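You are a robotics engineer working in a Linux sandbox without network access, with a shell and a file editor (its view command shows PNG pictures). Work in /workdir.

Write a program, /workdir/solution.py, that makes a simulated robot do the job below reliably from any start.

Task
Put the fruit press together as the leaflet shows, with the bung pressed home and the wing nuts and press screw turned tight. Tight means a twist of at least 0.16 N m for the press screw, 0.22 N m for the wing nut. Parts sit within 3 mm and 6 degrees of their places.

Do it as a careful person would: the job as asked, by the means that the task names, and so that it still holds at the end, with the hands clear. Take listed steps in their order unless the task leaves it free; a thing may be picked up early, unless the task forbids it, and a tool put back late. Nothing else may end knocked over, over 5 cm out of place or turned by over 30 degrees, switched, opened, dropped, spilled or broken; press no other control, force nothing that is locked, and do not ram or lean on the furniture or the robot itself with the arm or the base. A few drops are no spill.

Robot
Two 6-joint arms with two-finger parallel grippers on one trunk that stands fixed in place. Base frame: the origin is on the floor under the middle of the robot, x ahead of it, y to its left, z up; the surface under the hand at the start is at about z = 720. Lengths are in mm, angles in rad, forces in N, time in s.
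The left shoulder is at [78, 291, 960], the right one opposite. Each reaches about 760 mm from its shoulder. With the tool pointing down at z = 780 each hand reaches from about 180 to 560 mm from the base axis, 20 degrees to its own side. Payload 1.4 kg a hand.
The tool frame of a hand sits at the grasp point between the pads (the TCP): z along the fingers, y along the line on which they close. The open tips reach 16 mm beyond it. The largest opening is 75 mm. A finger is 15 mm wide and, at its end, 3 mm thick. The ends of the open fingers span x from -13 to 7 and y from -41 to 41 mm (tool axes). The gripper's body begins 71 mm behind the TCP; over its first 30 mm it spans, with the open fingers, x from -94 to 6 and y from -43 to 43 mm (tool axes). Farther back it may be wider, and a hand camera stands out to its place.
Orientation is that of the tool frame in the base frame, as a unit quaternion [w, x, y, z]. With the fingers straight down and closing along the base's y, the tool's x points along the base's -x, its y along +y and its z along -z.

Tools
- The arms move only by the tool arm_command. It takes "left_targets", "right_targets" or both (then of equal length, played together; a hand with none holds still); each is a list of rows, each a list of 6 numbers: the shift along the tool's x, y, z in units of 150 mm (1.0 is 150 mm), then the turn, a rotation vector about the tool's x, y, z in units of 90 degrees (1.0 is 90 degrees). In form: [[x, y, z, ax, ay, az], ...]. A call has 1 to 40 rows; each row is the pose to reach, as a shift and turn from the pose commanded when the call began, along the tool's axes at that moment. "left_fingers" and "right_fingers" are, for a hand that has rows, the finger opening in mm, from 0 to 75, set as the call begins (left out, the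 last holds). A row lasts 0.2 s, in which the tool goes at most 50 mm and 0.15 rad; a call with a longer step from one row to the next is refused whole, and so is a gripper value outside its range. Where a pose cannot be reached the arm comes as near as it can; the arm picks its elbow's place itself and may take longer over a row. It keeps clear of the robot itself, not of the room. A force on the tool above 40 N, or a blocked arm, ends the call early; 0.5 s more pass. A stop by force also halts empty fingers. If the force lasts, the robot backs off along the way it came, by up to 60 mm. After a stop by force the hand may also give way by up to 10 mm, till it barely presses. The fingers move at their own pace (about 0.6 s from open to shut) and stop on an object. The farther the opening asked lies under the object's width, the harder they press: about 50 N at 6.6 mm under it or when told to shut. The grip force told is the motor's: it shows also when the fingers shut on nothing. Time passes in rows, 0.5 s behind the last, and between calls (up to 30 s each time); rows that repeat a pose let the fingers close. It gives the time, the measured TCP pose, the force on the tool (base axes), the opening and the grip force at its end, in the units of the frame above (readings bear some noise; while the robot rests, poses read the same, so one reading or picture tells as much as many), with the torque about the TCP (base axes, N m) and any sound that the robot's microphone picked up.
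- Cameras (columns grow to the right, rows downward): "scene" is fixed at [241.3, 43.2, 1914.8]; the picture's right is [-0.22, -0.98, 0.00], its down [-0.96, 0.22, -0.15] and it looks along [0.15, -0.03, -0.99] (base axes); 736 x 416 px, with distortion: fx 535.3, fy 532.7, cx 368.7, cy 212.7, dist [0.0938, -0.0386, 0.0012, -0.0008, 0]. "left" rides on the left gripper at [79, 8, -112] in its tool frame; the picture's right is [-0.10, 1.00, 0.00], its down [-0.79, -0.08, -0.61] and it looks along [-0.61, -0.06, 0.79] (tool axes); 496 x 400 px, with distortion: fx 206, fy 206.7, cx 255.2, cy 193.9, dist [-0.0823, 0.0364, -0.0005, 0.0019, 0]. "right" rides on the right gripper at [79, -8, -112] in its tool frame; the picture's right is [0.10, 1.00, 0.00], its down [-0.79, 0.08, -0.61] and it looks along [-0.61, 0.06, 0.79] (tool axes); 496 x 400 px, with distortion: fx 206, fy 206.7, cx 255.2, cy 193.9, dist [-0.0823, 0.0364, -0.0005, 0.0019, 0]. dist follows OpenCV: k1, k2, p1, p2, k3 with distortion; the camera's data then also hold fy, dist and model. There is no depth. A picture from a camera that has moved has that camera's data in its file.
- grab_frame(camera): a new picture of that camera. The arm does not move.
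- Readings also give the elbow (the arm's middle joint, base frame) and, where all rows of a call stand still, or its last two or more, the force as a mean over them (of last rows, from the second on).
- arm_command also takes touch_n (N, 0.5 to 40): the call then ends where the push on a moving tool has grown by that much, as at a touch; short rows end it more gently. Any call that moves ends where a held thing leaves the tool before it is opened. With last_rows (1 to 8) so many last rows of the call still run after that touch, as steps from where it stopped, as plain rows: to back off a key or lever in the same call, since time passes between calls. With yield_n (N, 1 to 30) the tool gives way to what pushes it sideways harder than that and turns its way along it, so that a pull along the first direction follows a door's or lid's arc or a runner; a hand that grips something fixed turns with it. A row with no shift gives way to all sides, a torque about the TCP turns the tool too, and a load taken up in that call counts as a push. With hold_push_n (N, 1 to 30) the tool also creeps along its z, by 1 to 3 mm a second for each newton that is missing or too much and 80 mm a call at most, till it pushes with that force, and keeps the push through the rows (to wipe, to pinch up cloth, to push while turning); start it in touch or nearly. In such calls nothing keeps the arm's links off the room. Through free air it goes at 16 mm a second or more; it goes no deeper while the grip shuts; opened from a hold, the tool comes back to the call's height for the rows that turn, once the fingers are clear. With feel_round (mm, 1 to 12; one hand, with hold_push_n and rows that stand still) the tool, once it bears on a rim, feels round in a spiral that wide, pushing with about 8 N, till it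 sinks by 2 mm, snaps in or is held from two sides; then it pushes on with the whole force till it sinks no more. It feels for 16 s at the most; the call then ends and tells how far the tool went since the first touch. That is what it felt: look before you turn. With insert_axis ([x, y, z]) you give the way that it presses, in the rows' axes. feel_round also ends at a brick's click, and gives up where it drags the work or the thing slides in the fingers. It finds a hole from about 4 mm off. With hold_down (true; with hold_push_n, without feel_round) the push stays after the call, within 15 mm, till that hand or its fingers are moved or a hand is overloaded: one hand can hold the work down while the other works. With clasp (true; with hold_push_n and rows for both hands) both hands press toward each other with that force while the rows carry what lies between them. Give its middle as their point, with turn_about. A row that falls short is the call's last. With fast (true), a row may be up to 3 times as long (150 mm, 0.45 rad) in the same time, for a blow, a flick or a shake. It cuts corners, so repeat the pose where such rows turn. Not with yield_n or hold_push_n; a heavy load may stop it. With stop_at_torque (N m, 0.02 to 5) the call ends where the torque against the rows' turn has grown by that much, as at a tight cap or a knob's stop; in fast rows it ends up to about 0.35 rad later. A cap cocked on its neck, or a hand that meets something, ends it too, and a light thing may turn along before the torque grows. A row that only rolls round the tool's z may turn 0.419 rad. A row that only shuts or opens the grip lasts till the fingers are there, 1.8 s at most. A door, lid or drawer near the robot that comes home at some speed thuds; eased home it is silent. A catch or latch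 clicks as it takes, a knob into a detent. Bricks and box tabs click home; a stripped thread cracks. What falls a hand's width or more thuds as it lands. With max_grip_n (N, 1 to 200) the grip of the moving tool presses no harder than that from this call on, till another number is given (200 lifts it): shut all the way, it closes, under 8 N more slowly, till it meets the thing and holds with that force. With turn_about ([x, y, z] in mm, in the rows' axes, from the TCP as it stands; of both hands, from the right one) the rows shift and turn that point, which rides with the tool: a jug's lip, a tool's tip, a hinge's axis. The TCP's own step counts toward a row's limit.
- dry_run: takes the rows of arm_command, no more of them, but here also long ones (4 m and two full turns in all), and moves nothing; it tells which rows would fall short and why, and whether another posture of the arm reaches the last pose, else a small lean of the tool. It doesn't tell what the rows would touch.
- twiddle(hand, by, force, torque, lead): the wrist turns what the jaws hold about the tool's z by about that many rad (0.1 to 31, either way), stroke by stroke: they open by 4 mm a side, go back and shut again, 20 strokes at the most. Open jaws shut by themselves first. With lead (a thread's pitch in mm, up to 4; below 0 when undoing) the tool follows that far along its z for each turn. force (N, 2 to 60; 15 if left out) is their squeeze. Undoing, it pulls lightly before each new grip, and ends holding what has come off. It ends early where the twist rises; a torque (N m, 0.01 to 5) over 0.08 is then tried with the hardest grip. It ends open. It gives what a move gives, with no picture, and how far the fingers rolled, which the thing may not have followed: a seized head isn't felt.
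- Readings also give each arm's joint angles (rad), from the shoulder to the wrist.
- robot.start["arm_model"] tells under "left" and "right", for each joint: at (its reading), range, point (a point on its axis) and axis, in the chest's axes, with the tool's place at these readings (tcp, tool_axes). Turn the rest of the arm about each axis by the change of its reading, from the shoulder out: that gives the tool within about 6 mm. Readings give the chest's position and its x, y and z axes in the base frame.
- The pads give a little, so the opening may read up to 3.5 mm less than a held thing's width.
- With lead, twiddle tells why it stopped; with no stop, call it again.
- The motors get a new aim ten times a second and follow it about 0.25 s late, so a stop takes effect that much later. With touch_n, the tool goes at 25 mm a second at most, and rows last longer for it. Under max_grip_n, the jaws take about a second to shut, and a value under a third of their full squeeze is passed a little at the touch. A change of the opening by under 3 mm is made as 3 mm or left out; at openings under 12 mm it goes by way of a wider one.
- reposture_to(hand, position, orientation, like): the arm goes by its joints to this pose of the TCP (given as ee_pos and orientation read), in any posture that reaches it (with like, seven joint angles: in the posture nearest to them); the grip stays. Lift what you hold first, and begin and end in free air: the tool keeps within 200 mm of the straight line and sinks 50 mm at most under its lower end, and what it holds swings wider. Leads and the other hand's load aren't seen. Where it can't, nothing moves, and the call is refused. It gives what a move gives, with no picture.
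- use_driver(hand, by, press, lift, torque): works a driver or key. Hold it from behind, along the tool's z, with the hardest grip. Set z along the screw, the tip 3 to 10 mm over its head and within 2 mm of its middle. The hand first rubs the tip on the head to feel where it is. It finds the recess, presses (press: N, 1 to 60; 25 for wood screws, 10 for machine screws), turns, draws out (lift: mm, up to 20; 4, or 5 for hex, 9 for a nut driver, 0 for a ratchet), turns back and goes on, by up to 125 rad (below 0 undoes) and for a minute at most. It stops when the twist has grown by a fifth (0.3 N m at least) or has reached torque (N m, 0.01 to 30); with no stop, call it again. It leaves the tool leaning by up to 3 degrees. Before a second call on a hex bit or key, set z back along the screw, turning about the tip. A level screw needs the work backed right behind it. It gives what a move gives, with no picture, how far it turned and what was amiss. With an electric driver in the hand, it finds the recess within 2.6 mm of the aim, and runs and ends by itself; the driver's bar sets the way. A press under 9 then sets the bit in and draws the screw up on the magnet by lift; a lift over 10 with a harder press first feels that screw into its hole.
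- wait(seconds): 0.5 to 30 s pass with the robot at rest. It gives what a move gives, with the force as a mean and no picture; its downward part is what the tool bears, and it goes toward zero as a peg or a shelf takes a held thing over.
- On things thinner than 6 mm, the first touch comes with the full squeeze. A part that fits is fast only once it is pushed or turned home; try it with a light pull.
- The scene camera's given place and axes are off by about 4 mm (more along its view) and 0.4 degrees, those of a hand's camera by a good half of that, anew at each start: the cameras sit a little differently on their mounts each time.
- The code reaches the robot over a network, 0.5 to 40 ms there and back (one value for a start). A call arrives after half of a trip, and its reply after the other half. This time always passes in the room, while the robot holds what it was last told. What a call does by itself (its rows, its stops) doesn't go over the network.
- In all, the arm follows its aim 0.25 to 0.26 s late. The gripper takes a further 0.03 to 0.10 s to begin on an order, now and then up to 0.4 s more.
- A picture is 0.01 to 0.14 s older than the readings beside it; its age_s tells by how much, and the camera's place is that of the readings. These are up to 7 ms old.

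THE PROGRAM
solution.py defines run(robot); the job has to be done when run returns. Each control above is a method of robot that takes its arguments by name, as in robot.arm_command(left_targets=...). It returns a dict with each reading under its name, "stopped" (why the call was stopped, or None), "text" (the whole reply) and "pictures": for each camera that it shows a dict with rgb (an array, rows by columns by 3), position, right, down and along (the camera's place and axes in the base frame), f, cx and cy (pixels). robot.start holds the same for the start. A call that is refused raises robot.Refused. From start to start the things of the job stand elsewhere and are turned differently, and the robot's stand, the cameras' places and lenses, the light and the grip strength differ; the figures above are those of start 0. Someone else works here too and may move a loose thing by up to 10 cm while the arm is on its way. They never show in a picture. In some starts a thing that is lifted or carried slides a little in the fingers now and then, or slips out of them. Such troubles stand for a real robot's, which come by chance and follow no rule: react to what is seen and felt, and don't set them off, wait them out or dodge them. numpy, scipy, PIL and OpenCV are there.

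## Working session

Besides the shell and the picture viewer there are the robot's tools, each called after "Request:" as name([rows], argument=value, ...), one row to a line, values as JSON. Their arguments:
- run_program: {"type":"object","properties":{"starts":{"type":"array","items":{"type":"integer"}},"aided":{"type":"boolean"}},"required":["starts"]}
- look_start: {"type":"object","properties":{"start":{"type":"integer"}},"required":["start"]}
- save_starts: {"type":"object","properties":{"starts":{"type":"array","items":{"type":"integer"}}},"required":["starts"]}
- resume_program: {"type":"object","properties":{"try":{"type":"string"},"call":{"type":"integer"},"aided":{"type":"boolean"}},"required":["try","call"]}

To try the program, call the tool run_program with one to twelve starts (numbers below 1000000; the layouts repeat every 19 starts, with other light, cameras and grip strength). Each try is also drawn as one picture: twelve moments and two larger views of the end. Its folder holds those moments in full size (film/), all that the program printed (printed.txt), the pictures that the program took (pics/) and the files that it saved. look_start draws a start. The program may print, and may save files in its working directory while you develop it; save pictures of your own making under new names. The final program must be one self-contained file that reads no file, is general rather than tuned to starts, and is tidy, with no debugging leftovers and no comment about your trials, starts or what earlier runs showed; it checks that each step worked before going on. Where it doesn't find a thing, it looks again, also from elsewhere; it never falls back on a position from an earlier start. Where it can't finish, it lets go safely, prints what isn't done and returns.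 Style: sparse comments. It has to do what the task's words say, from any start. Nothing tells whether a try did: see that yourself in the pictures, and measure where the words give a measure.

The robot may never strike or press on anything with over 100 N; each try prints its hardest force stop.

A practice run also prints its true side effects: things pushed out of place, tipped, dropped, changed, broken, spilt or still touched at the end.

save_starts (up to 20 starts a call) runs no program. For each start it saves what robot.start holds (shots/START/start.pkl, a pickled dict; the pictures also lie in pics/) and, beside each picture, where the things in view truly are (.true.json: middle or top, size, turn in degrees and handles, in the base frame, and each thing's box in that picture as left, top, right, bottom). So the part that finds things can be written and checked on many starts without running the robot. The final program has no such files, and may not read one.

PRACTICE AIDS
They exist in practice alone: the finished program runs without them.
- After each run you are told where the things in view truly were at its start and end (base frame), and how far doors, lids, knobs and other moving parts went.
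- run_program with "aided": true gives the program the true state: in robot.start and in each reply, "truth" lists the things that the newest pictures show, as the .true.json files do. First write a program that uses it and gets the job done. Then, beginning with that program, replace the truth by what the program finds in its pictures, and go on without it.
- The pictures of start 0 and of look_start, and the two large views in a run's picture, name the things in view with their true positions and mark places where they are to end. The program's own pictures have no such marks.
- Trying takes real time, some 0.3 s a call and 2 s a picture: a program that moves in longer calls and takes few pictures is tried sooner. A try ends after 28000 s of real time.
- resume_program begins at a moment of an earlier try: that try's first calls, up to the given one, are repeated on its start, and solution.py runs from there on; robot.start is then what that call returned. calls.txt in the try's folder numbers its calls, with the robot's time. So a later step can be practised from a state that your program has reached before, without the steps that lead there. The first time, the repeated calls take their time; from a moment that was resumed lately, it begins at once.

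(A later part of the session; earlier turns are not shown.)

```bash
cd /workdir; wc -l src/*.py; cat src/a_geometry.py src/b_kinematics.py src/d_arm.py
```

```text
   145 src/a_geometry.py
    87 src/b_kinematics.py
   332 src/c_shape.py
   257 src/d_arm.py
   436 src/e_vision.py
   271 src/f_plan.py
   272 src/g_job.py
   298 src/h_carry.py
   205 src/i_turn.py
   184 src/j_steps.py
  2487 total
"""Assembles the fruit press: bung, strainer, cage, staves, ram, beam, wing nuts, press screw."""
import contextlib
import itertools

import cv2
import numpy as np
from scipy.spatial import ConvexHull
from scipy.spatial.transform import Rotation

TABLE = 720.0
UP = np.array([0.0, 0.0, 1.0])


class Failed(Exception):
    """A step did not work."""


# ---------------------------------------------------------------- geometry

def turn(w):
    return Rotation.from_rotvec(w).as_matrix()


def angle_axis(R):
    return Rotation.from_matrix(R).as_rotvec()


def rx(deg):
    return turn(np.multiply.outer(np.radians(deg), [1, 0, 0]))


def ry(deg):
    return turn(np.multiply.outer(np.radians(deg), [0, 1, 0]))


def rz(deg):
    return turn(np.multiply.outer(np.radians(deg), [0, 0, 1]))


def pose(R=np.eye(3), p=(0, 0, 0)):
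    M = np.zeros(np.broadcast_shapes(np.shape(R)[:-2], np.shape(p)[:-1]) + (4, 4))
    M[..., :3, :3], M[..., :3, 3], M[..., 3, 3] = R, p, 1
    return M


def shift(x=0.0, y=0.0, z=0.0):
    return pose(p=(x, y, z))


def on_table(x, y, yaw=0.0, z=0.0):
    return pose(rz(yaw), (x, y, TABLE + z))


def inv(M):
    return np.linalg.inv(M)


def carry(M, points):
    moved = np.asarray(points, float) @ np.swapaxes(M[..., :3, :3], -1, -2)
    return moved + (M[:3, 3] if M.ndim == 2 else M[..., None, :3, 3])


def nudge(d):
    return pose(turn(d[..., 3:]), d[..., :3])


def offset(M):
    return np.concatenate([M[..., :3, 3], angle_axis(M[..., :3, :3])], -1)


def between(A, B, t):
    """The pose at the fraction t of the way from A to B."""
    return A @ nudge(np.multiply.outer(t, offset(inv(A) @ B)))


def unit(v):
    return v / np.maximum(np.linalg.norm(v, axis=-1, keepdims=True), 1e-12)


def heading(v):
    return np.degrees(np.arctan2(v[1], v[0]))


def wrap(deg, period=360.0):
    return (deg + period / 2) % period - period / 2


def slant(M):
    return np.degrees(np.arccos(np.clip(M[2, 2], -1, 1)))


def pointing(yaw, tilt):
    """Fingers down, then leaned by tilt towards the heading yaw; they close level."""
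    return rz(yaw) @ ry(-tilt) @ np.diag([-1.0, 1.0, -1.0])


def ngon(r, n, start=0.0):
    a = start + np.arange(n) * 2 * np.pi / n
    return r * np.c_[np.cos(a), np.sin(a)]


def rect(w, h, x=0.0, y=0.0):
    return np.array([[-w, -h], [w, -h], [w, h], [-w, h]]) / 2 + [x, y]


def at_height(xy, z):
    return np.c_[xy, np.full(len(xy), float(z))]


def skew(v):
    return np.cross(np.eye(3), np.asarray(v)[..., None, :])


def spaced(n):
    return (np.arange(n) + 0.5) / max(n, 1) * 0.8 + 0.1


def grid(*axes):
    return np.stack(np.meshgrid(*axes, indexing="ij"), -1).reshape(-1, len(axes))


def span(half, step):
    return np.linspace(-half, half, 2 * int(np.ceil(half / step)) + 1)


def displaced(M, d):
    """M shifted by d[:3] and turned about its origin by d[3:], in base axes."""
    return pose(turn(d[..., 3:]) @ M[:3, :3], M[:3, 3] + d[..., :3])


def displacement(A, B):
    spin = angle_axis(B[..., :3, :3] @ np.swapaxes(A[..., :3, :3], -1, -2))
    return np.concatenate([B[..., :3, 3] - A[..., :3, 3], spin], -1)


def spread(x=0.0, y=0.0, z=0.0, ax=0.0, ay=0.0, az=0.0):
    """How far a pose may be off, in mm and degrees, as the columns of a matrix."""
    sizes = np.r_[x, y, z, np.radians([ax, ay, az])]
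    return np.diag(sizes)[:, sizes > 0]


def spread_about(frame, M, **sizes):
    """The spread of the pose M, given along and about the axes of another frame."""
    R, lever = frame[:3, :3], skew(M[:3, 3] - frame[:3, 3])
    return np.block([[R, -lever @ R], [0 * R, R]]) @ spread(**sizes)


# ---------------------------------------------------------------- kinematics

JOINTS = [0, 1, 3, 4, 5, 6]
SWING_ACROSS = 1.22
UPRIGHT = np.array([0, 0, 0, 0, np.pi / 2, 0])


class Chain:
    """The arm's joints as the controller knows them."""

    def __init__(self, start, side):
        model = start["arm_model"][side]
        chest = np.round(start["chest position"], -1)
        self.zero = np.array(model["at"])[JOINTS]
        self.limits = np.array(model["range"])[JOINTS]
        self.limits[0, 1] = min(self.limits[0, 1], SWING_ACROSS)
        self.points = np.array(model["point"])[JOINTS] + chest
        self.axes = unit(np.array(model["axis"])[JOINTS])
        R = Rotation.from_matrix(np.array(model["tool_axes"]).T).as_matrix()
        self.tool = pose(R, np.array(model["tcp"]) + chest)
        self.cross = skew(self.axes)
        self.cross2 = self.cross @ self.cross
        tool, points, axes = self.frames(UPRIGHT)
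        self.shoulder = np.r_[points[0, :2], points[1, 2]]
        self.hand = np.sign(axes[0, 2])
        self.lead = points[1, 0] - points[0, 0]
        self.links = np.linalg.norm(np.diff(points[1:4], axis=0), axis=1)
        self.crook = np.arctan2(*(points[3] - points[2])[::2])
        self.neck = points[4, 2] - points[3, 2]
        self.wrist = np.array([points[3, 0] - tool[0, 3], 0, points[4, 2] - tool[2, 3], 1])

    def frames(self, q):
        """Tool pose, joint points and joint axes, for any stack of joint readings."""
        d = (np.asarray(q) - self.zero)[..., None, None]
        steps = np.eye(3) + np.sin(d) * self.cross + (1 - np.cos(d)) * self.cross2
        R, p = np.broadcast_to(np.eye(3), steps.shape[:-3] + (3, 3)), 0.0
        points, axes = [], []
        for j in range(6):
            points.append(R @ self.points[j] + p)
            axes.append(R @ self.axes[j])
            R = R @ steps[..., j, :, :]
            p = points[-1] - R @ self.points[j]
        return pose(R, p) @ self.tool, np.stack(points, -2), np.stack(axes, -2)

    def fk(self, q):
        return self.frames(q)[0]

    def jacobian(self, q, point=None):
        M, points, axes = self.frames(q)
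        point = M[..., :3, 3] if point is None else point
        lever = np.cross(axes, point[..., None, :] - points)
        return np.swapaxes(np.concatenate([lever, axes], -1), -1, -2)

    def ik(self, goals):
        """Joint angles for a stack of tool poses; out of reach, the elbow is bent the wrong way."""
        wx, wy, wz = np.moveaxis((goals @ self.wrist)[..., :3] - self.shoulder, -1, 0)
        swing = np.arctan2(wy, wx)
        c, s = np.cos(swing)[..., None], np.sin(swing)[..., None]
        out = c * goals[..., 0, :3] + s * goals[..., 1, :3]
        side = c * goals[..., 1, :3] - s * goals[..., 0, :3]
        pitch = np.arctan2(-out[..., 2], -goals[..., 2, 2]) + np.pi
        r = np.hypot(wx, wy) - self.lead - self.neck * np.sin(pitch)
        h = wz - self.neck * np.cos(pitch)
        a, b = self.links
        fold = (r * r + h * h - a * a - b * b) / (2 * a * b)
        bend = np.arccos(np.clip(fold, -1, 1))
        lift = np.arctan2(r, h) - np.arctan2(b * np.sin(bend), a + b * np.cos(bend))
        elbow = bend - self.crook - np.maximum(fold - 1, 0)
        yaw = np.pi / 2 - self.hand * np.arcsin(np.clip(side[..., 2], -1, 1))
        roll = self.hand * np.arctan2(side[..., 0], side[..., 1])
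        return np.stack([self.hand * swing, lift, elbow, pitch - lift - elbow, yaw, roll], -1)

    def margin(self, q):
        """Least angle left to a joint's end; a nearly straight elbow counts as one."""
        room = np.minimum(q - self.limits[:, 0], self.limits[:, 1] - q)
        return np.minimum(room.min(-1), q[..., 2] - 0.42)

    def loads(self, q):
        """The weight of the hand and the links as a torque on each joint, N m."""
        M, points, axes = self.frames(q)
        shoulder, elbow, wrist = (points[..., j, :] for j in (1, 2, 3))
        masses = ((0.35, (M @ (-44, 0, -165, 1))[..., :3], 6), (0.6, (M @ (-40, 0, -95, 1))[..., :3], 6),
                  (0.4, wrist, 3), (0.9, (elbow + wrist) / 2, 3), (1.3, (shoulder + elbow) / 2, 2))
        return sum(-9.81e-3 * kg * np.cross(axes, centre[..., None, :] - points)[..., 2] * (np.arange(6) < joints)
                   for kg, centre, joints in masses)


# ---------------------------------------------------------------- the arms

STIFFNESS = np.array([80.0, 80.0, 80.0, 9.5, 9.5, 9.5])
FRICTION = np.radians([0.38, 0.42, 0.42, 0.61, 0.68, 0.65])
# Angles for each N m of load: the friction that it adds, and by how much the motors overbear it.
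RUB = np.radians([0.107, 0.107, 0.107, 0.55, 0.8, 0.7])
YIELD = np.radians([0, 0.018, 0.035, 0.05, 0.64, 0])
TRAIL = np.radians([0.2, 0.07, 0.03, 0.04, 0.1, 0.06])
PLAY = np.radians([0, 0, 0, 0.13, 0.12, 0.2])
FLEX = np.radians([0, 0, 0, 0.42, 0, 0])
DROOP = np.radians([0, 0.3, 0.1, 0, 0, 0])


def finger_balls():
    """x, y, z and radius, with y from the pad."""
    balls = []
    for z in (14.5, 11, 7, 3, -2, -8, -15, -24, -35, -47):
        r = np.interp(-z, [-16, 0, 20, 40, 55], [2.6, 5, 12, 20, 26]) / 2
        far = np.interp(-z, [-16, 0, 18, 35, 48], [-5, -15, -35, -60, -94])
        n = min(int((8 - far) / (2 * r)) + 1, 5)
        balls += [(x, r, z, r) for x in np.linspace(far + r, 8 - r, n)]
    return np.array(balls)


FINGER = np.r_[finger_balls(), [(x, 17, -68, 15) for x in (-80, -55, -30, -5)]]
PALM = np.array([(x, y, -74, 15) for x in (-80, -55, -30, -5) for y in (-32, -11, 11, 32)]
                + [(-44, 0, z, 33) for z in (-105, -130, -155)])


def camera_pose(picture):
    axes = np.array([picture["right"], picture["down"], picture["along"]]).T
    return pose(Rotation.from_matrix(axes).as_matrix(), picture["position"])


class Mount:
    """The fixed camera's error of place, learnt from what it sees."""

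    jitter = spread(0.05, 0.05, 0.05, 0.003, 0.003, 0.003)
    correction = np.eye(4)

    def __init__(self, picture):
        self.side = "scene"
        self.given = camera_pose(picture)
        self.errors, self.tone = np.zeros(6), None
        self.doubt = np.diag(np.r_[4, 4, 6, np.radians([0.3] * 3)] ** 2)

    def camera(self, q, errors):
        return displaced(self.given, errors)


class Arm:
    """An arm with soft joints. Its errors of stand, joints and camera are learnt from its pictures."""

    jitter = spread(0.8, 0.8, 0.8, 0.12, 0.12, 0.12)

    def __init__(self, robot, side):
        self.robot, self.side = robot, side
        self.sign = 1 if side == "left" else -1
        self.chain = Chain(robot.start, side)
        self.errors = np.radians(-0.6) * np.eye(17)[4]
        self.doubt = np.diag(np.r_[6, 6, 6, np.radians([0.65, 0.65, 0.35, 0.15, 0.25, 1.9, 1.5, 2.5]),
                                   2, 2, 2, np.radians([0.15, 0.15, 0.15])] ** 2)
        self.way, self.slack, self.sag = np.zeros(6), np.zeros(6), np.zeros(6)
        self.friction, self.heard = FRICTION.copy(), []
        self.note(robot.start)
        self.aim = self.motors.copy()
        self.lens = inv(self.chain.fk(self.motors)) @ camera_pose(robot.start["pictures"][side])
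        x, y, z = self.lens[:3, 3]
        self.stalk = np.array([(s * x, y, z - 9, 8) for s in (0, 0.2, 0.4, 0.6, 0.8)] + [(x + 8, y, z - 9, 17)])
        self.correction = np.eye(4)
        self.cargo, self.held_gap = None, 0.0
        self.aligned, self.adrift, self.tone = False, False, None

    def note(self, reply):
        q = np.array(reply[self.side + "_joint angles"])[JOINTS]
        J, rounding = self.chain.jacobian(q)[:3], reply[self.side + "_ee_pos"] - self.chain.fk(q)[:3, 3]
        self.motors = q + J.T @ np.linalg.solve(J @ J.T + 5e3 * np.eye(3), rounding)
        self.gap, self.squeeze = reply[self.side + "_finger_gap"], reply[self.side + "_gripper_force"]
        self.force = np.array(reply.get(self.side + "_mean force", reply[self.side + "_contact_force"]))
        self.torque = np.array(reply[self.side + "_ft_torque"])
        self.heard += [reply["heard"]] if reply.get("heard") else []

    @property
    def q(self):
        return self.motors - TRAIL * self.slack

    @property
    def pose(self):
        return self.tool(self.q)

    @property
    def foot(self):
        """The middle of the underside of the held thing, in the tool frame."""
        return self.cargo.local[:3, 3]

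    def stand(self, errors):
        centre = pose(p=self.chain.shoulder)
        return centre @ nudge(errors[:6]) @ inv(centre)

    def bend(self, q, errors):
        load = self.chain.loads(q)
        return np.r_[0, errors[6:11]] + DROOP + FLEX * load + PLAY * np.tanh(load / 0.05)

    def camera(self, q, errors):
        return self.stand(errors) @ self.chain.fk(q + self.bend(q, errors)) @ self.lens @ nudge(errors[11:])

    def tool(self, q):
        return self.correction @ self.stand(self.errors) @ self.chain.fk(q + self.bend(q, self.errors))

    def solve(self, goals, exact=True):
        links = self.chain.ik(inv(self.correction @ self.stand(self.errors)) @ goals)
        q = links - np.r_[0, self.errors[6:11]]
        for _ in range(2 * exact):
            q = links - self.bend(q, self.errors)
        return q

    def hand_balls(self, gap):
        """Balls that fill the hand, in the tool frame, for one or more openings."""
        half = np.asarray(gap, float)[..., None, None] / 2
        finger = FINGER + half * [0, 1, 0, 0]
        fixed = np.broadcast_to(np.r_[PALM, self.stalk], finger.shape[:-2] + (len(PALM) + len(self.stalk), 4))
        return np.concatenate([finger, finger * [1, -1, 1, 1], fixed], -2)

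    def link_balls(self, q):
        points = carry(self.stand(self.errors), self.chain.frames(q)[1])
        shoulder, elbow, wrist, yaw, roll = (points[..., j, :] for j in range(1, 6))
        centres = [a + t * (b - a) for a, b in ((shoulder, elbow), (elbow, wrist)) for t in (0.2, 0.4, 0.6, 0.8, 1)]
        centres = np.stack(centres + [(wrist + yaw) / 2, yaw, roll], -2)
        return np.concatenate([centres, np.full(centres.shape[:-1] + (1,), 42.0)], -1)

    def balls(self, q, gap, tools=None):
        hand = self.hand_balls(gap)
        centres = carry(self.tool(q) if tools is None else tools, hand[..., :3])
        radii = np.broadcast_to(hand[..., 3:], centres.shape[:-1] + (1,))
        return np.concatenate([np.concatenate([centres, radii], -1), self.link_balls(q)], -2)

    def send(self, aims, fingers=None, **options):
        """Plays joint aims as rows."""
        poses = [self.chain.fk(self.aim)]
        for goal in self.chain.fk(np.array(aims)):
            step = offset(inv(poses[-1]) @ goal)
            n = int(max(np.linalg.norm(step[:3]) / 48, np.linalg.norm(step[3:]) / 0.145)) + 1
            poses += list(between(poses[-1], goal, np.arange(1, n + 1) / n))
        if fingers is not None:
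            options[self.side + "_fingers"] = float(np.clip(fingers, 0, 75))
        for i in range(0, len(poses) - 1, 40):
            rows = offset(inv(poses[i]) @ np.array(poses[i + 1:i + 41])) / np.repeat([150, np.pi / 2], 3)
            try:
                reply = self.robot.arm_command(**{self.side + "_targets": rows.tolist()}, **options)
            except self.robot.Refused:
                reply = {"stopped": True}
            if reply["stopped"] or any("reach" in key for key in reply):
                self.reset()
                raise Failed("the arm was stopped")
            self.note(reply)
        self.aim = np.array(aims[-1])

    def reset(self):
        """After a stop, tells the arm to stay where it is. Its aim is then known roughly."""
        self.note(self.robot.wait(seconds=0.5))
        self.aim, self.way, self.adrift = self.motors.copy(), np.zeros(6), True
        here = self.chain.fk(self.aim)
        with contextlib.suppress(self.robot.Refused):
            self.note(self.robot.reposture_to(
                hand=self.side, position=here[:3, 3].tolist(), like=np.insert(self.aim, 2, 0).tolist(),
                orientation=np.roll(Rotation.from_matrix(here[:3, :3]).as_quat(), 1).tolist()))

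    def resync(self):
        """Goes to and fro in free air, and takes the mean of what it falls short for the error of its aim."""
        middle, shorts = self.q, []
        for way in (1, -1, 1, -1):
            goal = middle + way * 0.05 * np.array([1, -1, 1, 1, 1, 1])
            self.sweep([goal], rest=2)
            shorts.append(goal - self.q)
        dbg("  resync", self, np.degrees(shorts))
        self.aim, self.adrift = self.aim - np.mean(shorts, 0), False

    def strain(self, path, point, force):
        """By how much the joints' aims must lead for a point of the tool to bear on something."""
        levers = self.chain.jacobian(path, carry(self.chain.fk(path), [point])[:, 0])
        return (1e-3 * np.asarray(force)[..., None] * levers[:, :3]).sum(1) / STIFFNESS

    def follow(self, path, push=None, free=True, rest=1, **options):
        """Goes through joint poses, one a row, leading the joints by their friction, the load and the push."""
        path = np.array(path)
        strain = self.strain(path, *push) if push else np.zeros_like(path)
        if self.cargo:
            strain += self.strain(path, carry(self.cargo.local, self.cargo.part.middle), self.cargo.part.weight * UP)
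        path, strain = (np.r_[rows, [rows[-1]] * rest] for rows in (path, strain))
        before, loads = self.motors, self.chain.loads(path)
        aims = path + self.sag + strain - YIELD * loads
        leads = self.friction + TRAIL + RUB * np.abs(strain * STIFFNESS - loads)
        for aim, lead, step in zip(aims, leads, np.diff(path, axis=0, prepend=[self.q])):
            self.way = np.clip(self.way + step / 0.001, -1, 1)
            aim += self.way * lead
        recent = np.r_[[self.q], path][-rest - 6:]
        travelled = np.abs(recent[-1] - recent[0]) > 0.015
        self.send(aims, **options)
        self.slack = np.where(travelled, self.way, np.clip(self.slack + (self.motors - before) / TRAIL, -1, 1))
        dbg_weigh(self, path, travelled, free)
        if free and not self.adrift:
            short = np.clip(path[-1] - self.q, -0.015, 0.015) * (np.abs(self.way) > 0.99)
            self.sag = np.clip(0.9 * self.sag + 0.3 * short, -0.012, 0.012)
            self.friction += 0.06 * travelled * self.way * short

    def sweep(self, corners, pace=40.0, **options):
        """Goes through corners in joint space, easing in and out."""
        corners = np.array([self.q, *corners])
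        fine = np.vstack([np.linspace(a, b, 12, endpoint=False) for a, b in zip(corners, corners[1:])] + [corners[-1:]])
        poses = self.chain.fk(fine)
        steps = offset(inv(poses[:-1]) @ poses[1:])
        rows = np.maximum(np.linalg.norm(steps[:, :3], axis=1), 300 * np.linalg.norm(steps[:, 3:], axis=1)) / pace
        length = np.r_[0, np.cumsum(rows + 1e-9)]
        n = int(length[-1] + 2.5)
        speed = np.minimum(1, np.minimum((np.arange(n) + 1) / 2, (n - np.arange(n)) / 3.5))
        marks = np.cumsum(speed) / speed.sum() * length[-1]
        self.follow(np.transpose([np.interp(marks, length, joint) for joint in fine.T]), **options)

    def line(self, goal, pace=12.0, **options):
        n = 4 + int(6 * np.linalg.norm(displacement(self.pose, goal)[3:]))
        path = self.solve(between(self.pose, goal, np.arange(1, n + 1) / n))
        if self.chain.margin(path).min() < -0.1:
            raise Failed("the way is out of reach")
        self.sweep(path, pace, **options)

    def miss(self, goal, point=(0, 0, 0)):
        return carry(goal, point) - carry(self.pose, point)

    def settle(self, goal, within=0.8, point=(0, 0, 0), tries=4, free=True):
        """Creeps on till the point of the tool is where the goal has it."""
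        for _ in range(tries):
            error = np.r_[self.miss(goal, point), displacement(self.pose, goal)[3:]] * np.repeat([1, 80], 3)
            if np.linalg.norm(error[:2]) < within and np.abs(error[2:]).max() < 2 * within:
                return
            J = self.chain.jacobian(self.q, carry(self.pose, point)) * np.repeat([1, 80], 3)[:, None]
            options = []
            for used in itertools.product((False, True), repeat=6):
                step = np.zeros(6)
                step[list(used)] = np.linalg.lstsq(J[:, list(used)], error, rcond=None)[0]
                left = ((error - J @ step) ** 2 @ [1, 1, 0.25, 1, 1, 1]
                        + (0.002 * J[:, list(used)]).T ** 2 @ [1, 1, 0.25, 1, 1, 1] @ np.ones(sum(used)))
                options.append((left, step))
            step = min(options, key=lambda option: option[0])[1]
            if not step.any():
                return
            self.way[step == 0] *= 0.5
            self.follow([self.q + step], free=free, rest=2)

    def relax(self, fingers=None, **options):
        """Takes the spring out of the joints."""
        self.way = np.zeros(6)
        self.send([self.motors + self.sag - YIELD * self.chain.loads(self.q)] * 2, fingers, **options)

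    def fingers(self, opening, **options):
        self.send([self.aim], opening, **options)
```

```bash
cd /workdir; cat src/f_plan.py
```

```text
# ---------------------------------------------------------------- planning

# Where on the pads a part is taken (tool x and z), and what that costs.
BITES = ((-2, 3, 0.0), (0, 8, 0.15), (3, 11.5, 0.5), (0, 11.5, 0.5))
NO_WAY = 1e3
ABOVE_ALL = TABLE + 135
NEAR_EDGE = 300.0
SPARE, PINCH_SPARE = 14.0, 9.0


def fingertips(gap):
    """The corners of the fingers' ends and of the gripper's body, in the tool frame."""
    half = np.asarray(gap, float)[..., None, None] / 2
    corners = np.array([[8, 2, 16], [-5, 2, 16], [-94, 26, -48.0]]) + half * [0, 1, 0]
    return np.concatenate([corners, corners * [1, -1, 1]], -2)


def grasps_of(part, holds, room, arm):
    """All ways to take a part by these holds: tool poses in its frame, widths and costs."""
    poses, widths, costs = [], [], []
    spins = pose(pointing(0, np.arange(-180, 180, 5.0)))
    for (frame, width, cost), flip, (x, z, extra) in itertools.product(holds, (0, 180), BITES):
        ways = frame @ pose(rz(flip)) @ spins @ shift(-x, 0, -z)
        hand = arm.hand_balls(width + 10)
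        balls = np.concatenate([carry(ways, hand[:, :3]), np.tile(hand[:, 3:], (len(ways), 1, 1))], -1)
        ways = ways[room.clearance(balls, [Thing(part, np.eye(4))], 3, floor=False) > 2.5]
        poses += list(ways)
        widths += [width] * len(ways)
        costs += [cost + extra] * len(ways)
    return np.array(poses), np.array(widths), np.array(costs)


def pinches_of(thing):
    """Ways to pinch a slim thing anyhow as it lies, also with the hand leaned sideways."""
    yaw, lean, tilt = grid(np.arange(0, 360, 7.5), (-30, -20, -10, 0, 10, 20, 30), np.arange(-30, 60, 5)).T
    points = (carry(thing.pose, np.r_[thing.part.corners, thing.part.points]) - thing.middle) @ rz(yaw)
    points *= np.abs(points[..., :1]) < 22
    low, high = points.min(1), points.max(1)
    widths, centres = (high - low)[:, 1], thing.middle + (rz(yaw) @ (low + high)[..., None])[..., 0] / 2
    tools = pose(rz(yaw) @ rx(lean) @ pointing(0, tilt), centres) @ shift(-1.5, 0, -11.5)
    lift = thing.corners[:, 2].min() + 2 - carry(tools, fingertips(widths + PINCH_SPARE))[..., 2].min(1)
    tools[:, 2, 3] += np.maximum(lift, 0)
    costs, usable = (widths - widths.min()) / 25 + (lean / 40) ** 2 + np.maximum(lift, 0) / 6, (lift < 7) & (widths < 62)
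    return inv(thing.pose) @ tools[usable], widths[usable], costs[usable]


class Stop:
    """A pose in which a part is put down or taken up. It is reached from above, the last way (entry) in touch."""

    def __init__(self, local, on=None, entry=0.0, lands=None, cost=0.0, spare=8.0, peek=None):
        self.local, self.on, self.entry, self.cost, self.spare = local, on, entry, cost, spare
        self.lands, self.peek = lands, peek

    @property
    def where(self):
        return self.local if self.on is None else self.on.pose @ self.local

    def holds(self, thing):
        """Whether the thing is here already."""
        if not thing.found or self.on is None or thing.holder is not self.on:
            return False
        error = (thing.pose - (self.where if self.lands is None else self.lands))[:3, 3]
        return np.linalg.norm(error[:2]) < 2 and error[2] < 3 and slant(thing.pose) < 5

    @property
    def rise(self):
        return max(self.entry + 24, ABOVE_ALL - self.where[2, 3])


class Planner:
    def __init__(self, room):
        self.room, self.grasps, self.shunned = room, {}, []
        trunk = Part("trunk", None, 0, 0)
        trunk.slab(300, 800, 0, 215, 0, 0, x=12)
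        self.fixtures = [Thing(trunk.finish(), on_table(0, 0))]

    def obstacles(self, *apart):
        return [thing for thing in self.room.known() if thing not in apart] + self.fixtures

    def clearance(self, arm, q, gap):
        """How far the arm and its load keep from all things, and from the height to which any loose thing reaches."""
        balls = arm.balls(q, gap)[..., :-13, :]
        links = arm.link_balls(q)[..., 5:, :]
        if arm.cargo:
            part = arm.cargo.part
            points = carry(arm.tool(q) @ arm.cargo.local, np.r_[part.corners, part.spots])
            balls = np.concatenate([balls, np.concatenate([points, 0 * points[..., :1]], -1)], -2)
        balls = np.concatenate([balls, links], -2)
        above = (balls[..., 2] - balls[..., 3]).min(-1) - ABOVE_ALL + 45
        return np.minimum(self.room.clearance(balls, self.obstacles(arm.cargo), 30.0), above)

    def route(self, arm, goal, gap):
        """Corners of a way in joint space that keeps off everything."""
        start, lift = arm.q, np.array([0, -1, 0, 1, 0, 0.0])
        low, high = arm.chain.limits.T + [[0.08], [-0.08]]
        rooms = self.clearance(arm, np.array([start, goal]), gap)
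        ends = arm.chain.fk(np.array([start, goal]))

        def clear(corners, most):
            for a, b in zip([start, *corners], corners):
                path = np.linspace(a, b, int(np.abs(b - a).max() / 0.05) + 3)
                apart = np.linalg.norm(arm.chain.fk(path)[:, None, :2, 3] - ends[:, :2, 3], axis=-1)
                need = np.minimum((rooms - 2 + 0.15 * apart).min(1), most)
                if (self.clearance(arm, path, gap) < need).any():
                    return False
            return True

        def length(corners):
            return np.linalg.norm(np.diff([start, *corners], axis=0) * [3, 3, 2, 1, 1, 0.7], axis=1).sum()

        def climbs(q):
            straight = arm.chain.ik(pose(p=np.outer([40, 80, 120], UP)) @ arm.chain.fk(q))
            steps = [[]] + [list(straight[:k + 1]) for k in np.flatnonzero(arm.chain.margin(straight) > 0.03)]
            return steps + [way + [np.clip([q, *way][-1] + by * lift, low, high)] for way in steps[:3] for by in (0.12, 0.3)]

        rng, ups, downs = np.random.default_rng(0), climbs(start), [way[::-1] + [goal] for way in climbs(goal)]
        ways = sorted((up + down for up in ups for down in downs), key=length)
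        middles = np.clip((start + goal) / 2 + 0.35 * lift + rng.normal(0, [0.25, 0.25, 0.3, 0.4, 0.3, 0.5], (120, 6)), low, high)
        ways += sorted((ups[rng.integers(len(ups))] + [q] + downs[rng.integers(len(downs))]
                        for q in middles[middles[:, 2] > 0.5]), key=length)
        for most, corners in itertools.product((22, 10), ways):
            if clear(corners, most):
                return corners
        raise Failed("no free way for the arm")

    def way_out(self, thing):
        """The least shift along the table after which the thing can be lifted past what overhangs it."""
        points, others = carry(thing.pose, thing.part.points), self.obstacles(thing)
        if thing.holder is None:
            for distance in (0, 8, 16, 24, 32, 40):
                shifts = at_height(ngon(distance, 12), 0)
                lifts = (points + shifts[:, None])[:, None] + np.outer(np.arange(3, 45, 8), UP)[:, None]
                rooms = [self.room.room_at(lift.reshape(-1, 3), others) for lift in lifts[:12 if distance else 1]]
                if max(rooms) > (3 if distance else 0):
                    return shifts[np.argmax(rooms)]
        return np.zeros(3)

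    def roomier(self, thing):
        """A place close by with more room, to which the thing can be slid."""
        points, others = carry(thing.pose, thing.part.points), self.obstacles(thing)
        least, options = min(self.room.room_at(points, others) - 1, 3), []
        for direction in at_height(ngon(1, 12), 0):
            for distance in range(5, 41, 5):
                room = self.room.room_at(points + distance * direction, others)
                if room < least or thing.middle[0] + distance * direction[0] < NEAR_EDGE:
                    break
                options.append((min(room, 25) - 0.1 * distance, distance * direction))
        return [Stop(pose(p=way) @ thing.pose) for _, way in sorted(options, key=lambda option: -option[0])[:2]]

    def free_places(self, thing, lie, step=45, keep_off=()):
        """For each turn of the thing, lying so, its poses on the open table that suit the one arm, the other and both."""
        spots = at_height(grid(np.arange(NEAR_EDGE + 20, 520, 20), np.arange(-330, 471, 20)), TABLE + 20)
        reaches = np.array([np.abs(np.linalg.norm((spots - arm.chain.shoulder)[:, :2], axis=1) - 340) for arm in self.room.arms])
        lie = pose(p=-np.r_[carry(lie, thing.part.middle)[:2], carry(lie, thing.part.corners)[:, 2].min()]) @ lie
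        bulk = thing.part.middle + grid(*(span(half, 30) for half in thing.part.halves))
        footprint, places = np.unique((carry(lie, bulk) * [1, 1, 0]).round(), axis=0), []
        for yaw in range(0, 360, step):
            points = spots[:, None] + footprint @ rz(yaw).T
            rooms = self.room.clearance(np.dstack([points, 0 * points[..., 0]]), self.obstacles(thing), 95, floor=False)
            usable = (rooms > 25) & (points[..., 0].min(1) > NEAR_EDGE)
            for point in keep_off:
                usable &= np.linalg.norm((points - point)[..., :2], axis=2).min(1) > 170
            best = {np.argmax(np.where(usable, rooms - 0.3 * reach, -NO_WAY)) for reach in (*reaches, reaches.max(0))}
            places += [on_table(*spots[k, :2], yaw) @ lie for k in best if usable[k]]
        return places

    def set_downs(self, thing, keep_off=()):
        return [Stop(place) for place in self.free_places(thing, thing.resting, 45, keep_off)]

    def lay_downs(self, thing):
        return [Stop(place, spare=12) for place in self.free_places(thing, thing.part.rests[-1][0], 30)]

    def reach_cost(self, arm, tools, rise):
        cost = 0.0
        for height in (0, rise):
            margin = arm.chain.margin(arm.solve(shift(z=height) @ tools, exact=False))
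            cost = np.maximum(cost, np.where(margin < 0.07, NO_WAY, 4 * np.maximum(0.35 - margin, 0) ** 2 / 0.35))
        return cost

    def crowd_cost(self, arm, tools, gaps, stop, apart, least=0.8):
        """What the nearness of other things costs on the way straight up from these tool poses, and for the view."""
        cost = np.zeros(len(tools))
        for height in np.r_[0, np.arange(12, stop.rise + 20, 25).clip(None, stop.rise)]:
            open_ = np.flatnonzero(cost < NO_WAY)
            if len(open_):
                lifted = shift(z=height) @ tools[open_]
                balls = arm.balls(arm.solve(lifted, exact=False), gaps[open_], lifted)
                room = self.room.clearance(np.delete(balls, np.s_[-13:-8], 1), self.obstacles(*apart), 20, floor=False)
                floor = (balls[..., 2] - balls[..., 3]).min(1) - TABLE
                price = 1.5 * (1 - room / 20) ** 3 + np.maximum(1 - floor / 4, 0)
                cost[open_] = np.maximum(cost[open_], np.where((room < least) | (floor < 2 * least - 1.6), NO_WAY, price))
        ahead = carry(shift(z=25) @ tools @ arm.lens, [[0, 0, 30]])
        view = self.room.clearance(np.dstack([ahead, 0 * ahead[..., 0]]), self.obstacles(*apart), 45, floor=False)
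        return cost + 1.5 * (1 - view / 45)

    def plan(self, thing, goals, middles=(), taste=None, rough=False):
        """The first carry of the cheapest chain of carries: its cost, arm, grasp, width and where it ends."""
        part, arms, pinched = thing.part, self.room.arms, rough and thing.part.slim
        if (part, rough) not in self.grasps:
            self.grasps[part, rough] = grasps_of(part, part.holds + part.pinches * rough, self.room, arms[0])
        poses, widths, costs = pinches_of(thing) if pinched else self.grasps[part, rough]
        holder = thing.holder if thing.holder in arms else None
        if holder:
            poses, widths, costs = np.r_[poses, [inv(thing.local)]], np.r_[widths, holder.gap + 2], np.r_[costs, 0]
        n = len(poses)
        stops = [Stop(thing.pose, spare=PINCH_SPARE if pinched else SPARE), *middles, *goals]
        ends = np.arange(len(stops)) > len(middles)
        puts = [stop.where for stop in stops]
        takes = [where if stop.lands is None else stop.lands for stop, where in zip(stops, puts)]
        edge = np.array([[8, 0, 16, 1], [-5, 0, 16, 1], [-94, 0, -48, 1], [100, 0, -125, 1.0]]).T

        def first_guess(where, stop):
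            tools = where @ poses
            above = (tools[:, 2] @ edge).min(1) > TABLE - 0.5
            cost = np.full((len(arms), n), NO_WAY)
            for row, arm in zip(cost, arms):
                row[above] = self.reach_cost(arm, tools[above], stop.rise)
                for tool in [tool for user, tool in self.shunned if user is arm]:
                    near = np.linalg.norm(tools[:, :3, 3] - tool[:3, 3], axis=1) < 20
                    row += 0.7 * near * ((tools[:, :3, :3] * tool[:3, :3]).sum((1, 2)) > 2.9)
            return cost.ravel()

        table = np.full((2, len(stops), len(arms) * n), NO_WAY)
        for i, stop in enumerate(stops):
            if i:
                table[1, i] = first_guess(puts[i], stop) + stop.cost
            if i and not ends[i]:
                table[0, i] = table[1, i] - stop.cost if stop.lands is None else first_guess(takes[i], stop)
            elif i and taste:
                table[1, i] += np.concatenate([taste(arm, puts[i] @ poses) for arm in arms])
        if not holder:
            table[0, 0] = first_guess(takes[0], stops[0])
        checked = table >= NO_WAY
        if holder:
            table[0, 1:, n - 1::n] = NO_WAY
            table[0, 0, arms.index(holder) * n + n - 1] = 0
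        holding = np.tile(costs, len(arms)) + 2.0
        for _ in range(400):
            reached, chains = np.where(np.arange(len(stops)), NO_WAY, 0.0), []
            for _ in range(3 if middles else 1):
                lifted = reached[:, None] + table[0]
                held = lifted.min(0) + holding
                total = held + table[1]
                reached = total.min(1)
                chains.append((np.where(ends, reached, 2 * NO_WAY), total, lifted))
            last = int(np.argmin([chain[0].min() for chain in chains]))
            cost, i = chains[last][0].min(), chains[last][0].argmin()
            if cost >= NO_WAY:
                return None
            sure = True
            for _, total, lifted in chains[last::-1]:
                g, end = total[i].argmin(), i
                i = lifted[:, g].argmin()
                merit = lifted[i] + holding + table[1, end]
                for side, row in ((0, i), (1, end)):
                    if not checked[side, row, g]:
                        sure = False
                        batch = np.argsort(np.where(checked[side, row], 2 * NO_WAY, merit))[:120]
                        batch = batch[~checked[side, row, batch] & (merit[batch] < NO_WAY)]
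                        checked[side, row, batch] = True
                        for k, arm in enumerate(arms):
                            own = batch[batch // n == k]
                            tools = (takes, puts)[side][row] @ poses[own % n]
                            gaps = widths[own % n] + (stops[row].spare if side else stops[0].spare)
                            table[side, row, own] += self.crowd_cost(arm, tools, gaps, stops[row], [thing])
            if sure:
                dbg("plan", thing.part.name, float(cost), "carries", last + 1, arms[g // n], "tilts", tilt_of(takes[0] @ poses[g % n]), tilt_of(puts[end] @ poses[g % n]), "width", widths[g % n], "to", puts[end])
                return cost, arms[g // n], poses[g % n], widths[g % n], stops[end]
        return None
```

```bash
cd /workdir; cat src/g_job.py
```

```text
# ---------------------------------------------------------------- looking and moving

# Tool place, heading and tilt of the left hand's first looks; the right hand's are their mirror image.
SURVEY = (((340, 400, 1000), 0, 0), ((470, 330, 1010), -25, 22), ((340, 150, 1000), 20, 0),
          ((420, 60, 1010), -15, 28), ((330, 60, 990), -75, 5))
PARK = ((230, 520, 1010), 10, 5)


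class Hands:
    def __init__(self, robot):
        self.robot = robot
        self.left, self.right = self.arms = [Arm(robot, side) for side in ("left", "right")]
        self.scene = Mount(robot.start["pictures"]["scene"])
        self.room = room = Room(self.arms)
        self.planner, self.trying, self.waiting = Planner(room), None, []
        self.base, self.rack, self.cage, self.beam, self.ram, self.strainer, self.block, self.bung, self.leaflet = (
            room.add(make()) for make in
            (make_base, make_rack, make_cage, make_beam, make_ram, make_strainer, make_block, make_bung, make_leaflet))
        stave, nut = make_stave(), make_nut()
        self.staves = [room.add(stave, pocket, self.rack) for pocket in POCKETS]
        self.nuts = [room.add(nut), room.add(nut)]
        self.screw = room.add(make_screw(), pose(rz(90), (0, 0, 4)), self.block)

    def view(self, picture, arm=None):
        mount = arm or self.scene
        q = arm and arm.chain.ik(camera_pose(picture) @ inv(arm.lens)) - TRAIL * arm.slack
        balls = np.vstack([other.balls(other.q, other.gap) for other in self.arms])
        eye = arm.pose @ arm.lens @ nudge(arm.errors[11:]) if arm else mount.camera(q, mount.errors)
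        balls = np.c_[carry(inv(eye), balls[:, :3]), balls[:, 3] + (1.5 if arm else 8)]
        return View(picture, mount, q, balls[np.linalg.norm(balls[:, :3], axis=1) > balls[:, 3] + 25])

    def snap(self, arm=None):
        name = arm.side if arm else "scene"
        return self.view(self.robot.grab_frame(camera=name)["pictures"][name], arm)

    def look(self, arm, at=None):
        """A picture by the hand's camera. Laid over the press and the thing, it corrects the hand's place."""
        room, view = self.room, self.snap(arm)
        if at is None:
            return view
        given, place, before, results = view.pose, at.local, at.pose, []
        seated = at.rides(self.base)
        loose = spread(0.7, 0.7, 0.2, az=0.6) if seated else spread(2, 2, 0.2, az=150 / at.part.size)
        movers = {} if at is self.base else {at: loose}
        press = room.family(self.base)
        shown = list(dict.fromkeys(press + room.family(at)))
        for coarse in (False, True):
            view.pose, at.local = given, place
            if coarse and seated:
                room.swivel(view, shown, 1.5)
            elif coarse:
                room.choose([view], at, pose(p=grid(span(5, 1), span(5, 1), span(2, 1))) @ before, 1.0)
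                level = shift(z=before[2, 3] - at.pose[2, 3])
                view.pose = level @ view.pose
                at.put(level @ at.pose, at.holder)
            room.adjust([view], movers, press, reaches=(3.5, 2.5, 1.5))
            results.append((np.prod(room.agreement([view], *shown)), view.pose, at.local))
        _, view.pose, at.local = max(results, key=lambda result: result[0])
        if seated:
            view.pose, at.local = before @ inv(at.pose) @ view.pose, place
        arm.correction = view.pose @ inv(given) @ arm.correction
        dbg("  camera", (arm.pose - inv(arm.correction) @ arm.pose)[:3, 3], np.degrees(angle_axis(arm.correction[:3, :3])), results[0][0], results[1][0], movers and at)
        return view

    def posture(self, arm, place, yaw, tilt):
        return arm.chain.ik(pose(pointing(arm.sign * yaw, tilt), np.multiply(place, [1, arm.sign, 1])))

    def park(self, arm):
        q = self.posture(arm, *PARK)
        if np.abs(arm.q - q).max() > 0.1:
            arm.sweep(self.planner.route(arm, q, arm.gap))

    def travel(self, arm, q, fingers=None):
        for other in self.arms:
            if other is not arm:
                self.park(other)
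        arm.correction = np.eye(4)
        arm.sweep(self.planner.route(arm, q, max(arm.gap, fingers or 0)), fingers=fingers, rest=2)

    def tour(self, arm, lean):
        """Pictures of the whole table by the hand's camera."""
        shots = []
        for place, yaw, tilt in SURVEY:
            arm.sweep([self.posture(arm, place, yaw + lean, tilt + abs(lean) / 2)], fingers=75, rest=2)
            shots.append(self.snap(arm))
        arm.tone = np.median([view.table_tone() for view in shots], 0) - 0.1
        arm.sweep([self.posture(arm, (380, 300, 1030), 0, 15), self.posture(arm, *PARK)])
        return shots

    def survey(self):
        """Finds all things, and with them the errors of the arms and cameras."""
        room = self.room
        views = [self.view(self.robot.start["pictures"]["scene"])]
        for arm in self.arms:
            arm.sweep([self.posture(arm, *PARK)])
        views.append(self.snap())
        self.scene.tone = views[-1].table_tone()
        large = [self.base, self.rack, self.cage, self.beam, self.ram, self.strainer, self.block]
        for lean in (0, 20, -20):
            shots = {arm: self.tour(arm, lean) for arm in self.arms}
            for least in (0.42, 0.42, 0.36, 0.3):
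                for thing in large:
                    if not thing.found:
                        room.search(views, thing, least=least)
                for arm in self.arms:
                    views += self.align(arm, shots[arm], views, [thing for thing in large if thing.found])
                if all(thing.found for thing in large) and (least < 0.4 or not any(shots.values())):
                    break
            if self.base.found and all(arm.aligned for arm in self.arms):
                break
        else:
            raise Failed("the press was not found")
        self.find_leaflet(views)
        for thing in large:
            if thing is not self.base and not (thing.found and room.search(views, thing, around(thing.middle, 75))):
                room.search(views, thing)
        room.adjust(views, {thing: spread(5, 5, 0.3, az=2) for thing in large if thing.found}, learn=True)
        sides = [self.base.pose @ pose(rz(yaw)) for yaw in (0, 180)]
        self.base.put(min(sides, key=lambda M: room.shade(views, carry(M, [DRAIN, 0, FLOOR - 2]))))
        for thing in (*self.nuts, self.bung):
            room.search(views, thing, least=0.33)
        dbg("SURVEY", self)
        self.find(views)

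    def find_leaflet(self, views):
        middle = self.base.pose[:2, 3] + [190, 150]
        self.leaflet.put(on_table(*middle))
        for half, step, blur in (((130, 260, 18), (14, 14, 4.5), 3.0), ((14, 14, 4), (3, 3, 1), 1.0)):
            x, y, yaw = grid(*map(span, half, step)).T
            poses = self.leaflet.pose @ pose(rz(yaw), np.c_[x, y, 0 * x])
            self.room.choose(self.room.best_views(views, carry(self.leaflet.pose, [50, 0, 110]), 20, 2) + views[1:2],
                             self.leaflet, poses, blur)
        self.room.adjust(views, {self.leaflet: spread(5, 5, az=2)})
        dbg("leaflet", self.leaflet, self.room.agreement(views, self.leaflet))

    def align(self, arm, shots, views, things):
        """Takes from shots those that can be laid over the things, and returns them."""
        room, good = self.room, []
        marks = [member for thing in things for member in room.family(thing)]
        for view in sorted(shots, key=lambda view: -len(room.outline(view, marks)[0])):
            guide = good or [other for other in views if other.mount is arm]
            errors, doubt = arm.errors, arm.doubt
            if guide:
                room.adjust(guide, {}, marks, reaches=(1.5,), learn=True)
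            view.pose = arm.camera(view.q, arm.errors)
            arm.errors, arm.doubt = errors, doubt
            room.swivel(view, marks, 3.5 if guide else 8.0)
            room.adjust([view], {}, marks, reaches=(5, 4, 3, 2))
            fits = np.array([room.agreement([view], thing) for thing in things])
            dbg("  align", arm.side, fits[:, 0] @ fits[:, 1] / (fits[:, 1].sum() + 30), fits.T)
            if fits[:, 0] @ fits[:, 1] / (fits[:, 1].sum() + 30) > 0.42:
                good.append(view)
                shots.remove(view)
                arm.aligned = True
        if arm.aligned:
            room.adjust(views + good, {thing: spread(5, 5, 0.3, az=2) for thing in things}, marks)
        return good

    def vantage(self, point, distances, apart_from=None):
        """Takes a hand to where its camera sees the point well, and returns that arm."""
        options, probes = [], point + np.r_[at_height(ngon(12, 5), 3), [6 * UP]]
        things = [thing for thing in self.room.known() if np.linalg.norm(thing.middle - point) > 5]
        yaw, tilt, distance = grid(np.arange(-160, 161, 20), np.arange(-45, 46, 10), distances).T
        for arm in self.arms:
            tools = pose(pointing(yaw, tilt), point) @ pose(p=-arm.lens[:3, 3] - np.outer(distance, [-0.25, 0, 0.97]))
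            stack = arm.solve(tools, exact=False)
            cost = distance / 60 + np.abs(tilt + 10) / 30 + 0.2 * np.abs(stack - arm.q).sum(1)
            usable = arm.chain.margin(stack) > 0.15
            options += [(price, arm, q, eye) for price, q, eye in zip(cost[usable], stack[usable], carry(tools[usable], [arm.lens[:3, 3]])[:, 0])]
        options = [(price + 1.5 * self.room.hidden(eye, probes, things).sum(), arm, q) for price, arm, q, eye in options
                   if apart_from is None or np.linalg.norm(eye - apart_from) > 80]
        for price, arm, q in sorted(options, key=lambda option: option[0]):
            if price < 11 and self.planner.clearance(arm, q, arm.gap) > 20:
                self.travel(arm, q)
                return arm
        return None

    def lost(self):
        """The things without a place that have not been looked for since."""
        return [thing for thing in self.room.things if thing.local is None and not thing.sought]

    def need(self, thing):
        if not thing.found:
            thing.sought = (thing.holder or thing).sought = False
            raise Failed(f"the {thing.part.name} was not found")

    def find(self, earlier=()):
        """Looks for the things without a place, from one side after another."""
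        refuted = []
        for view in self.lookouts(earlier) if self.lost() else ():
            for thing in self.lost():
                if self.discover(view, thing, refuted):
                    place = thing.middle
                    dbg("FIND?", thing)
                    if not self.confirm(view, thing):
                        refuted.append(place)
                        thing.local = thing.holder = None
                dbg("FIND", thing)
            dbg_view(self.room, view)
            if not self.lost():
                return
        for thing in self.lost():
            thing.sought = True

    def discover(self, view, thing, refuted):
        """Looks for a thing in a picture: in its last seat, close by, anywhere on the table, and on other things."""
        room = self.room
        if thing.last_seen is None:
            return room.search([view], thing, WORK_AREA, TABLE, 0.45, refuted)
        local, holder = thing.last_place
        if isinstance(holder, Thing) and holder.found:
            thing.local, thing.holder = local, holder
            doubted = any(np.linalg.norm(thing.middle - place) < 5 for place in refuted)
            room.adjust([view], {thing: spread(2, 2, 1, az=2)})
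            if not doubted and room.merit([view], thing) > 0.45:
                return True
        thing.local = thing.holder = None
        if any(room.search([view], thing, area, TABLE, least, refuted)
               for area, least in ((around(thing.last_seen, 140), 0.36), (WORK_AREA, 0.45))):
            return True
        ledges = [(self.base, FLOOR, 85), (self.rack, 29, 85), (self.beam, 15.5, 115)]
        for ledge, height, half in ledges[:3 if thing.part.small else int(thing.part.size < 55)]:
            if ledge.found and ledge is not thing:
                level = ledge.pose[2, 3] + height
                if room.search([view], thing, around(ledge.middle, half), level, 0.45, refuted):
                    if room.room_at(np.r_[thing.middle[:2], level - 3], [ledge]) < 0:
                        return True
                    thing.local = None
        return False

    def confirm(self, view, thing):
        """Takes a second, closer look at a thing that was found."""
        arm = self.vantage(thing.middle, np.array([140, 190, 250]) + thing.part.size, view.eye)
        if arm is None:
            return True
        view = self.look(arm, thing.holder)
        dbg_view(self.room, view)
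        if thing.holder:
            return self.room.merit([view], thing) > 0.33
        level = thing.corners[:, 2].min()
        return self.room.search([view], thing, around(thing.middle, 30 + thing.part.size / 2), level if level > TABLE + 8 else TABLE, 0.33)

    def lookouts(self, earlier):
        """Pictures from where the hands are, from above, and then of what is still unseen of the table."""
        room, (x0, x1, y0, y1) = self.room, WORK_AREA
        cells = at_height(grid(np.arange(x0 + 40, x1, 15), np.arange(y0 + 30, y1, 15)), TABLE + 10)
        cells[np.linalg.norm((cells - self.base.middle)[:, :2], axis=1) < 90, 2] += FLOOR
        cells = cells[room.clearance(np.c_[cells, 0 * cells[:, 0]][:, None], room.known(), floor=False) > 6]
        wanted = np.ones(len(cells))
        for thing in self.lost():
            if thing.last_seen is not None:
                wanted += 30 * np.exp(-(np.linalg.norm((cells - thing.last_seen)[:, :2], axis=1) / 130) ** 4)
        near = np.linalg.norm(cells[:, None] - cells, axis=2) < 60

        def seen(view):
            wanted[(np.linalg.norm(cells - view.eye, axis=1) < 480) & ~room.covered(view, cells)] *= 0.25
            return view

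        for view in earlier:
            seen(view)
        for arm in [] if earlier else sorted(self.arms, key=lambda arm: arm.pose[2, 3]) + [None]:
            yield self.look(arm)
        for _ in range(16):
            centre = np.argmax(wanted * (near @ wanted))
            wanted[centre] = 0
            arm = self.vantage(cells[centre], (200, 260, 330))
            if arm:
                yield seen(self.look(arm))
            else:
                wanted[near[centre]] *= 0.5
```

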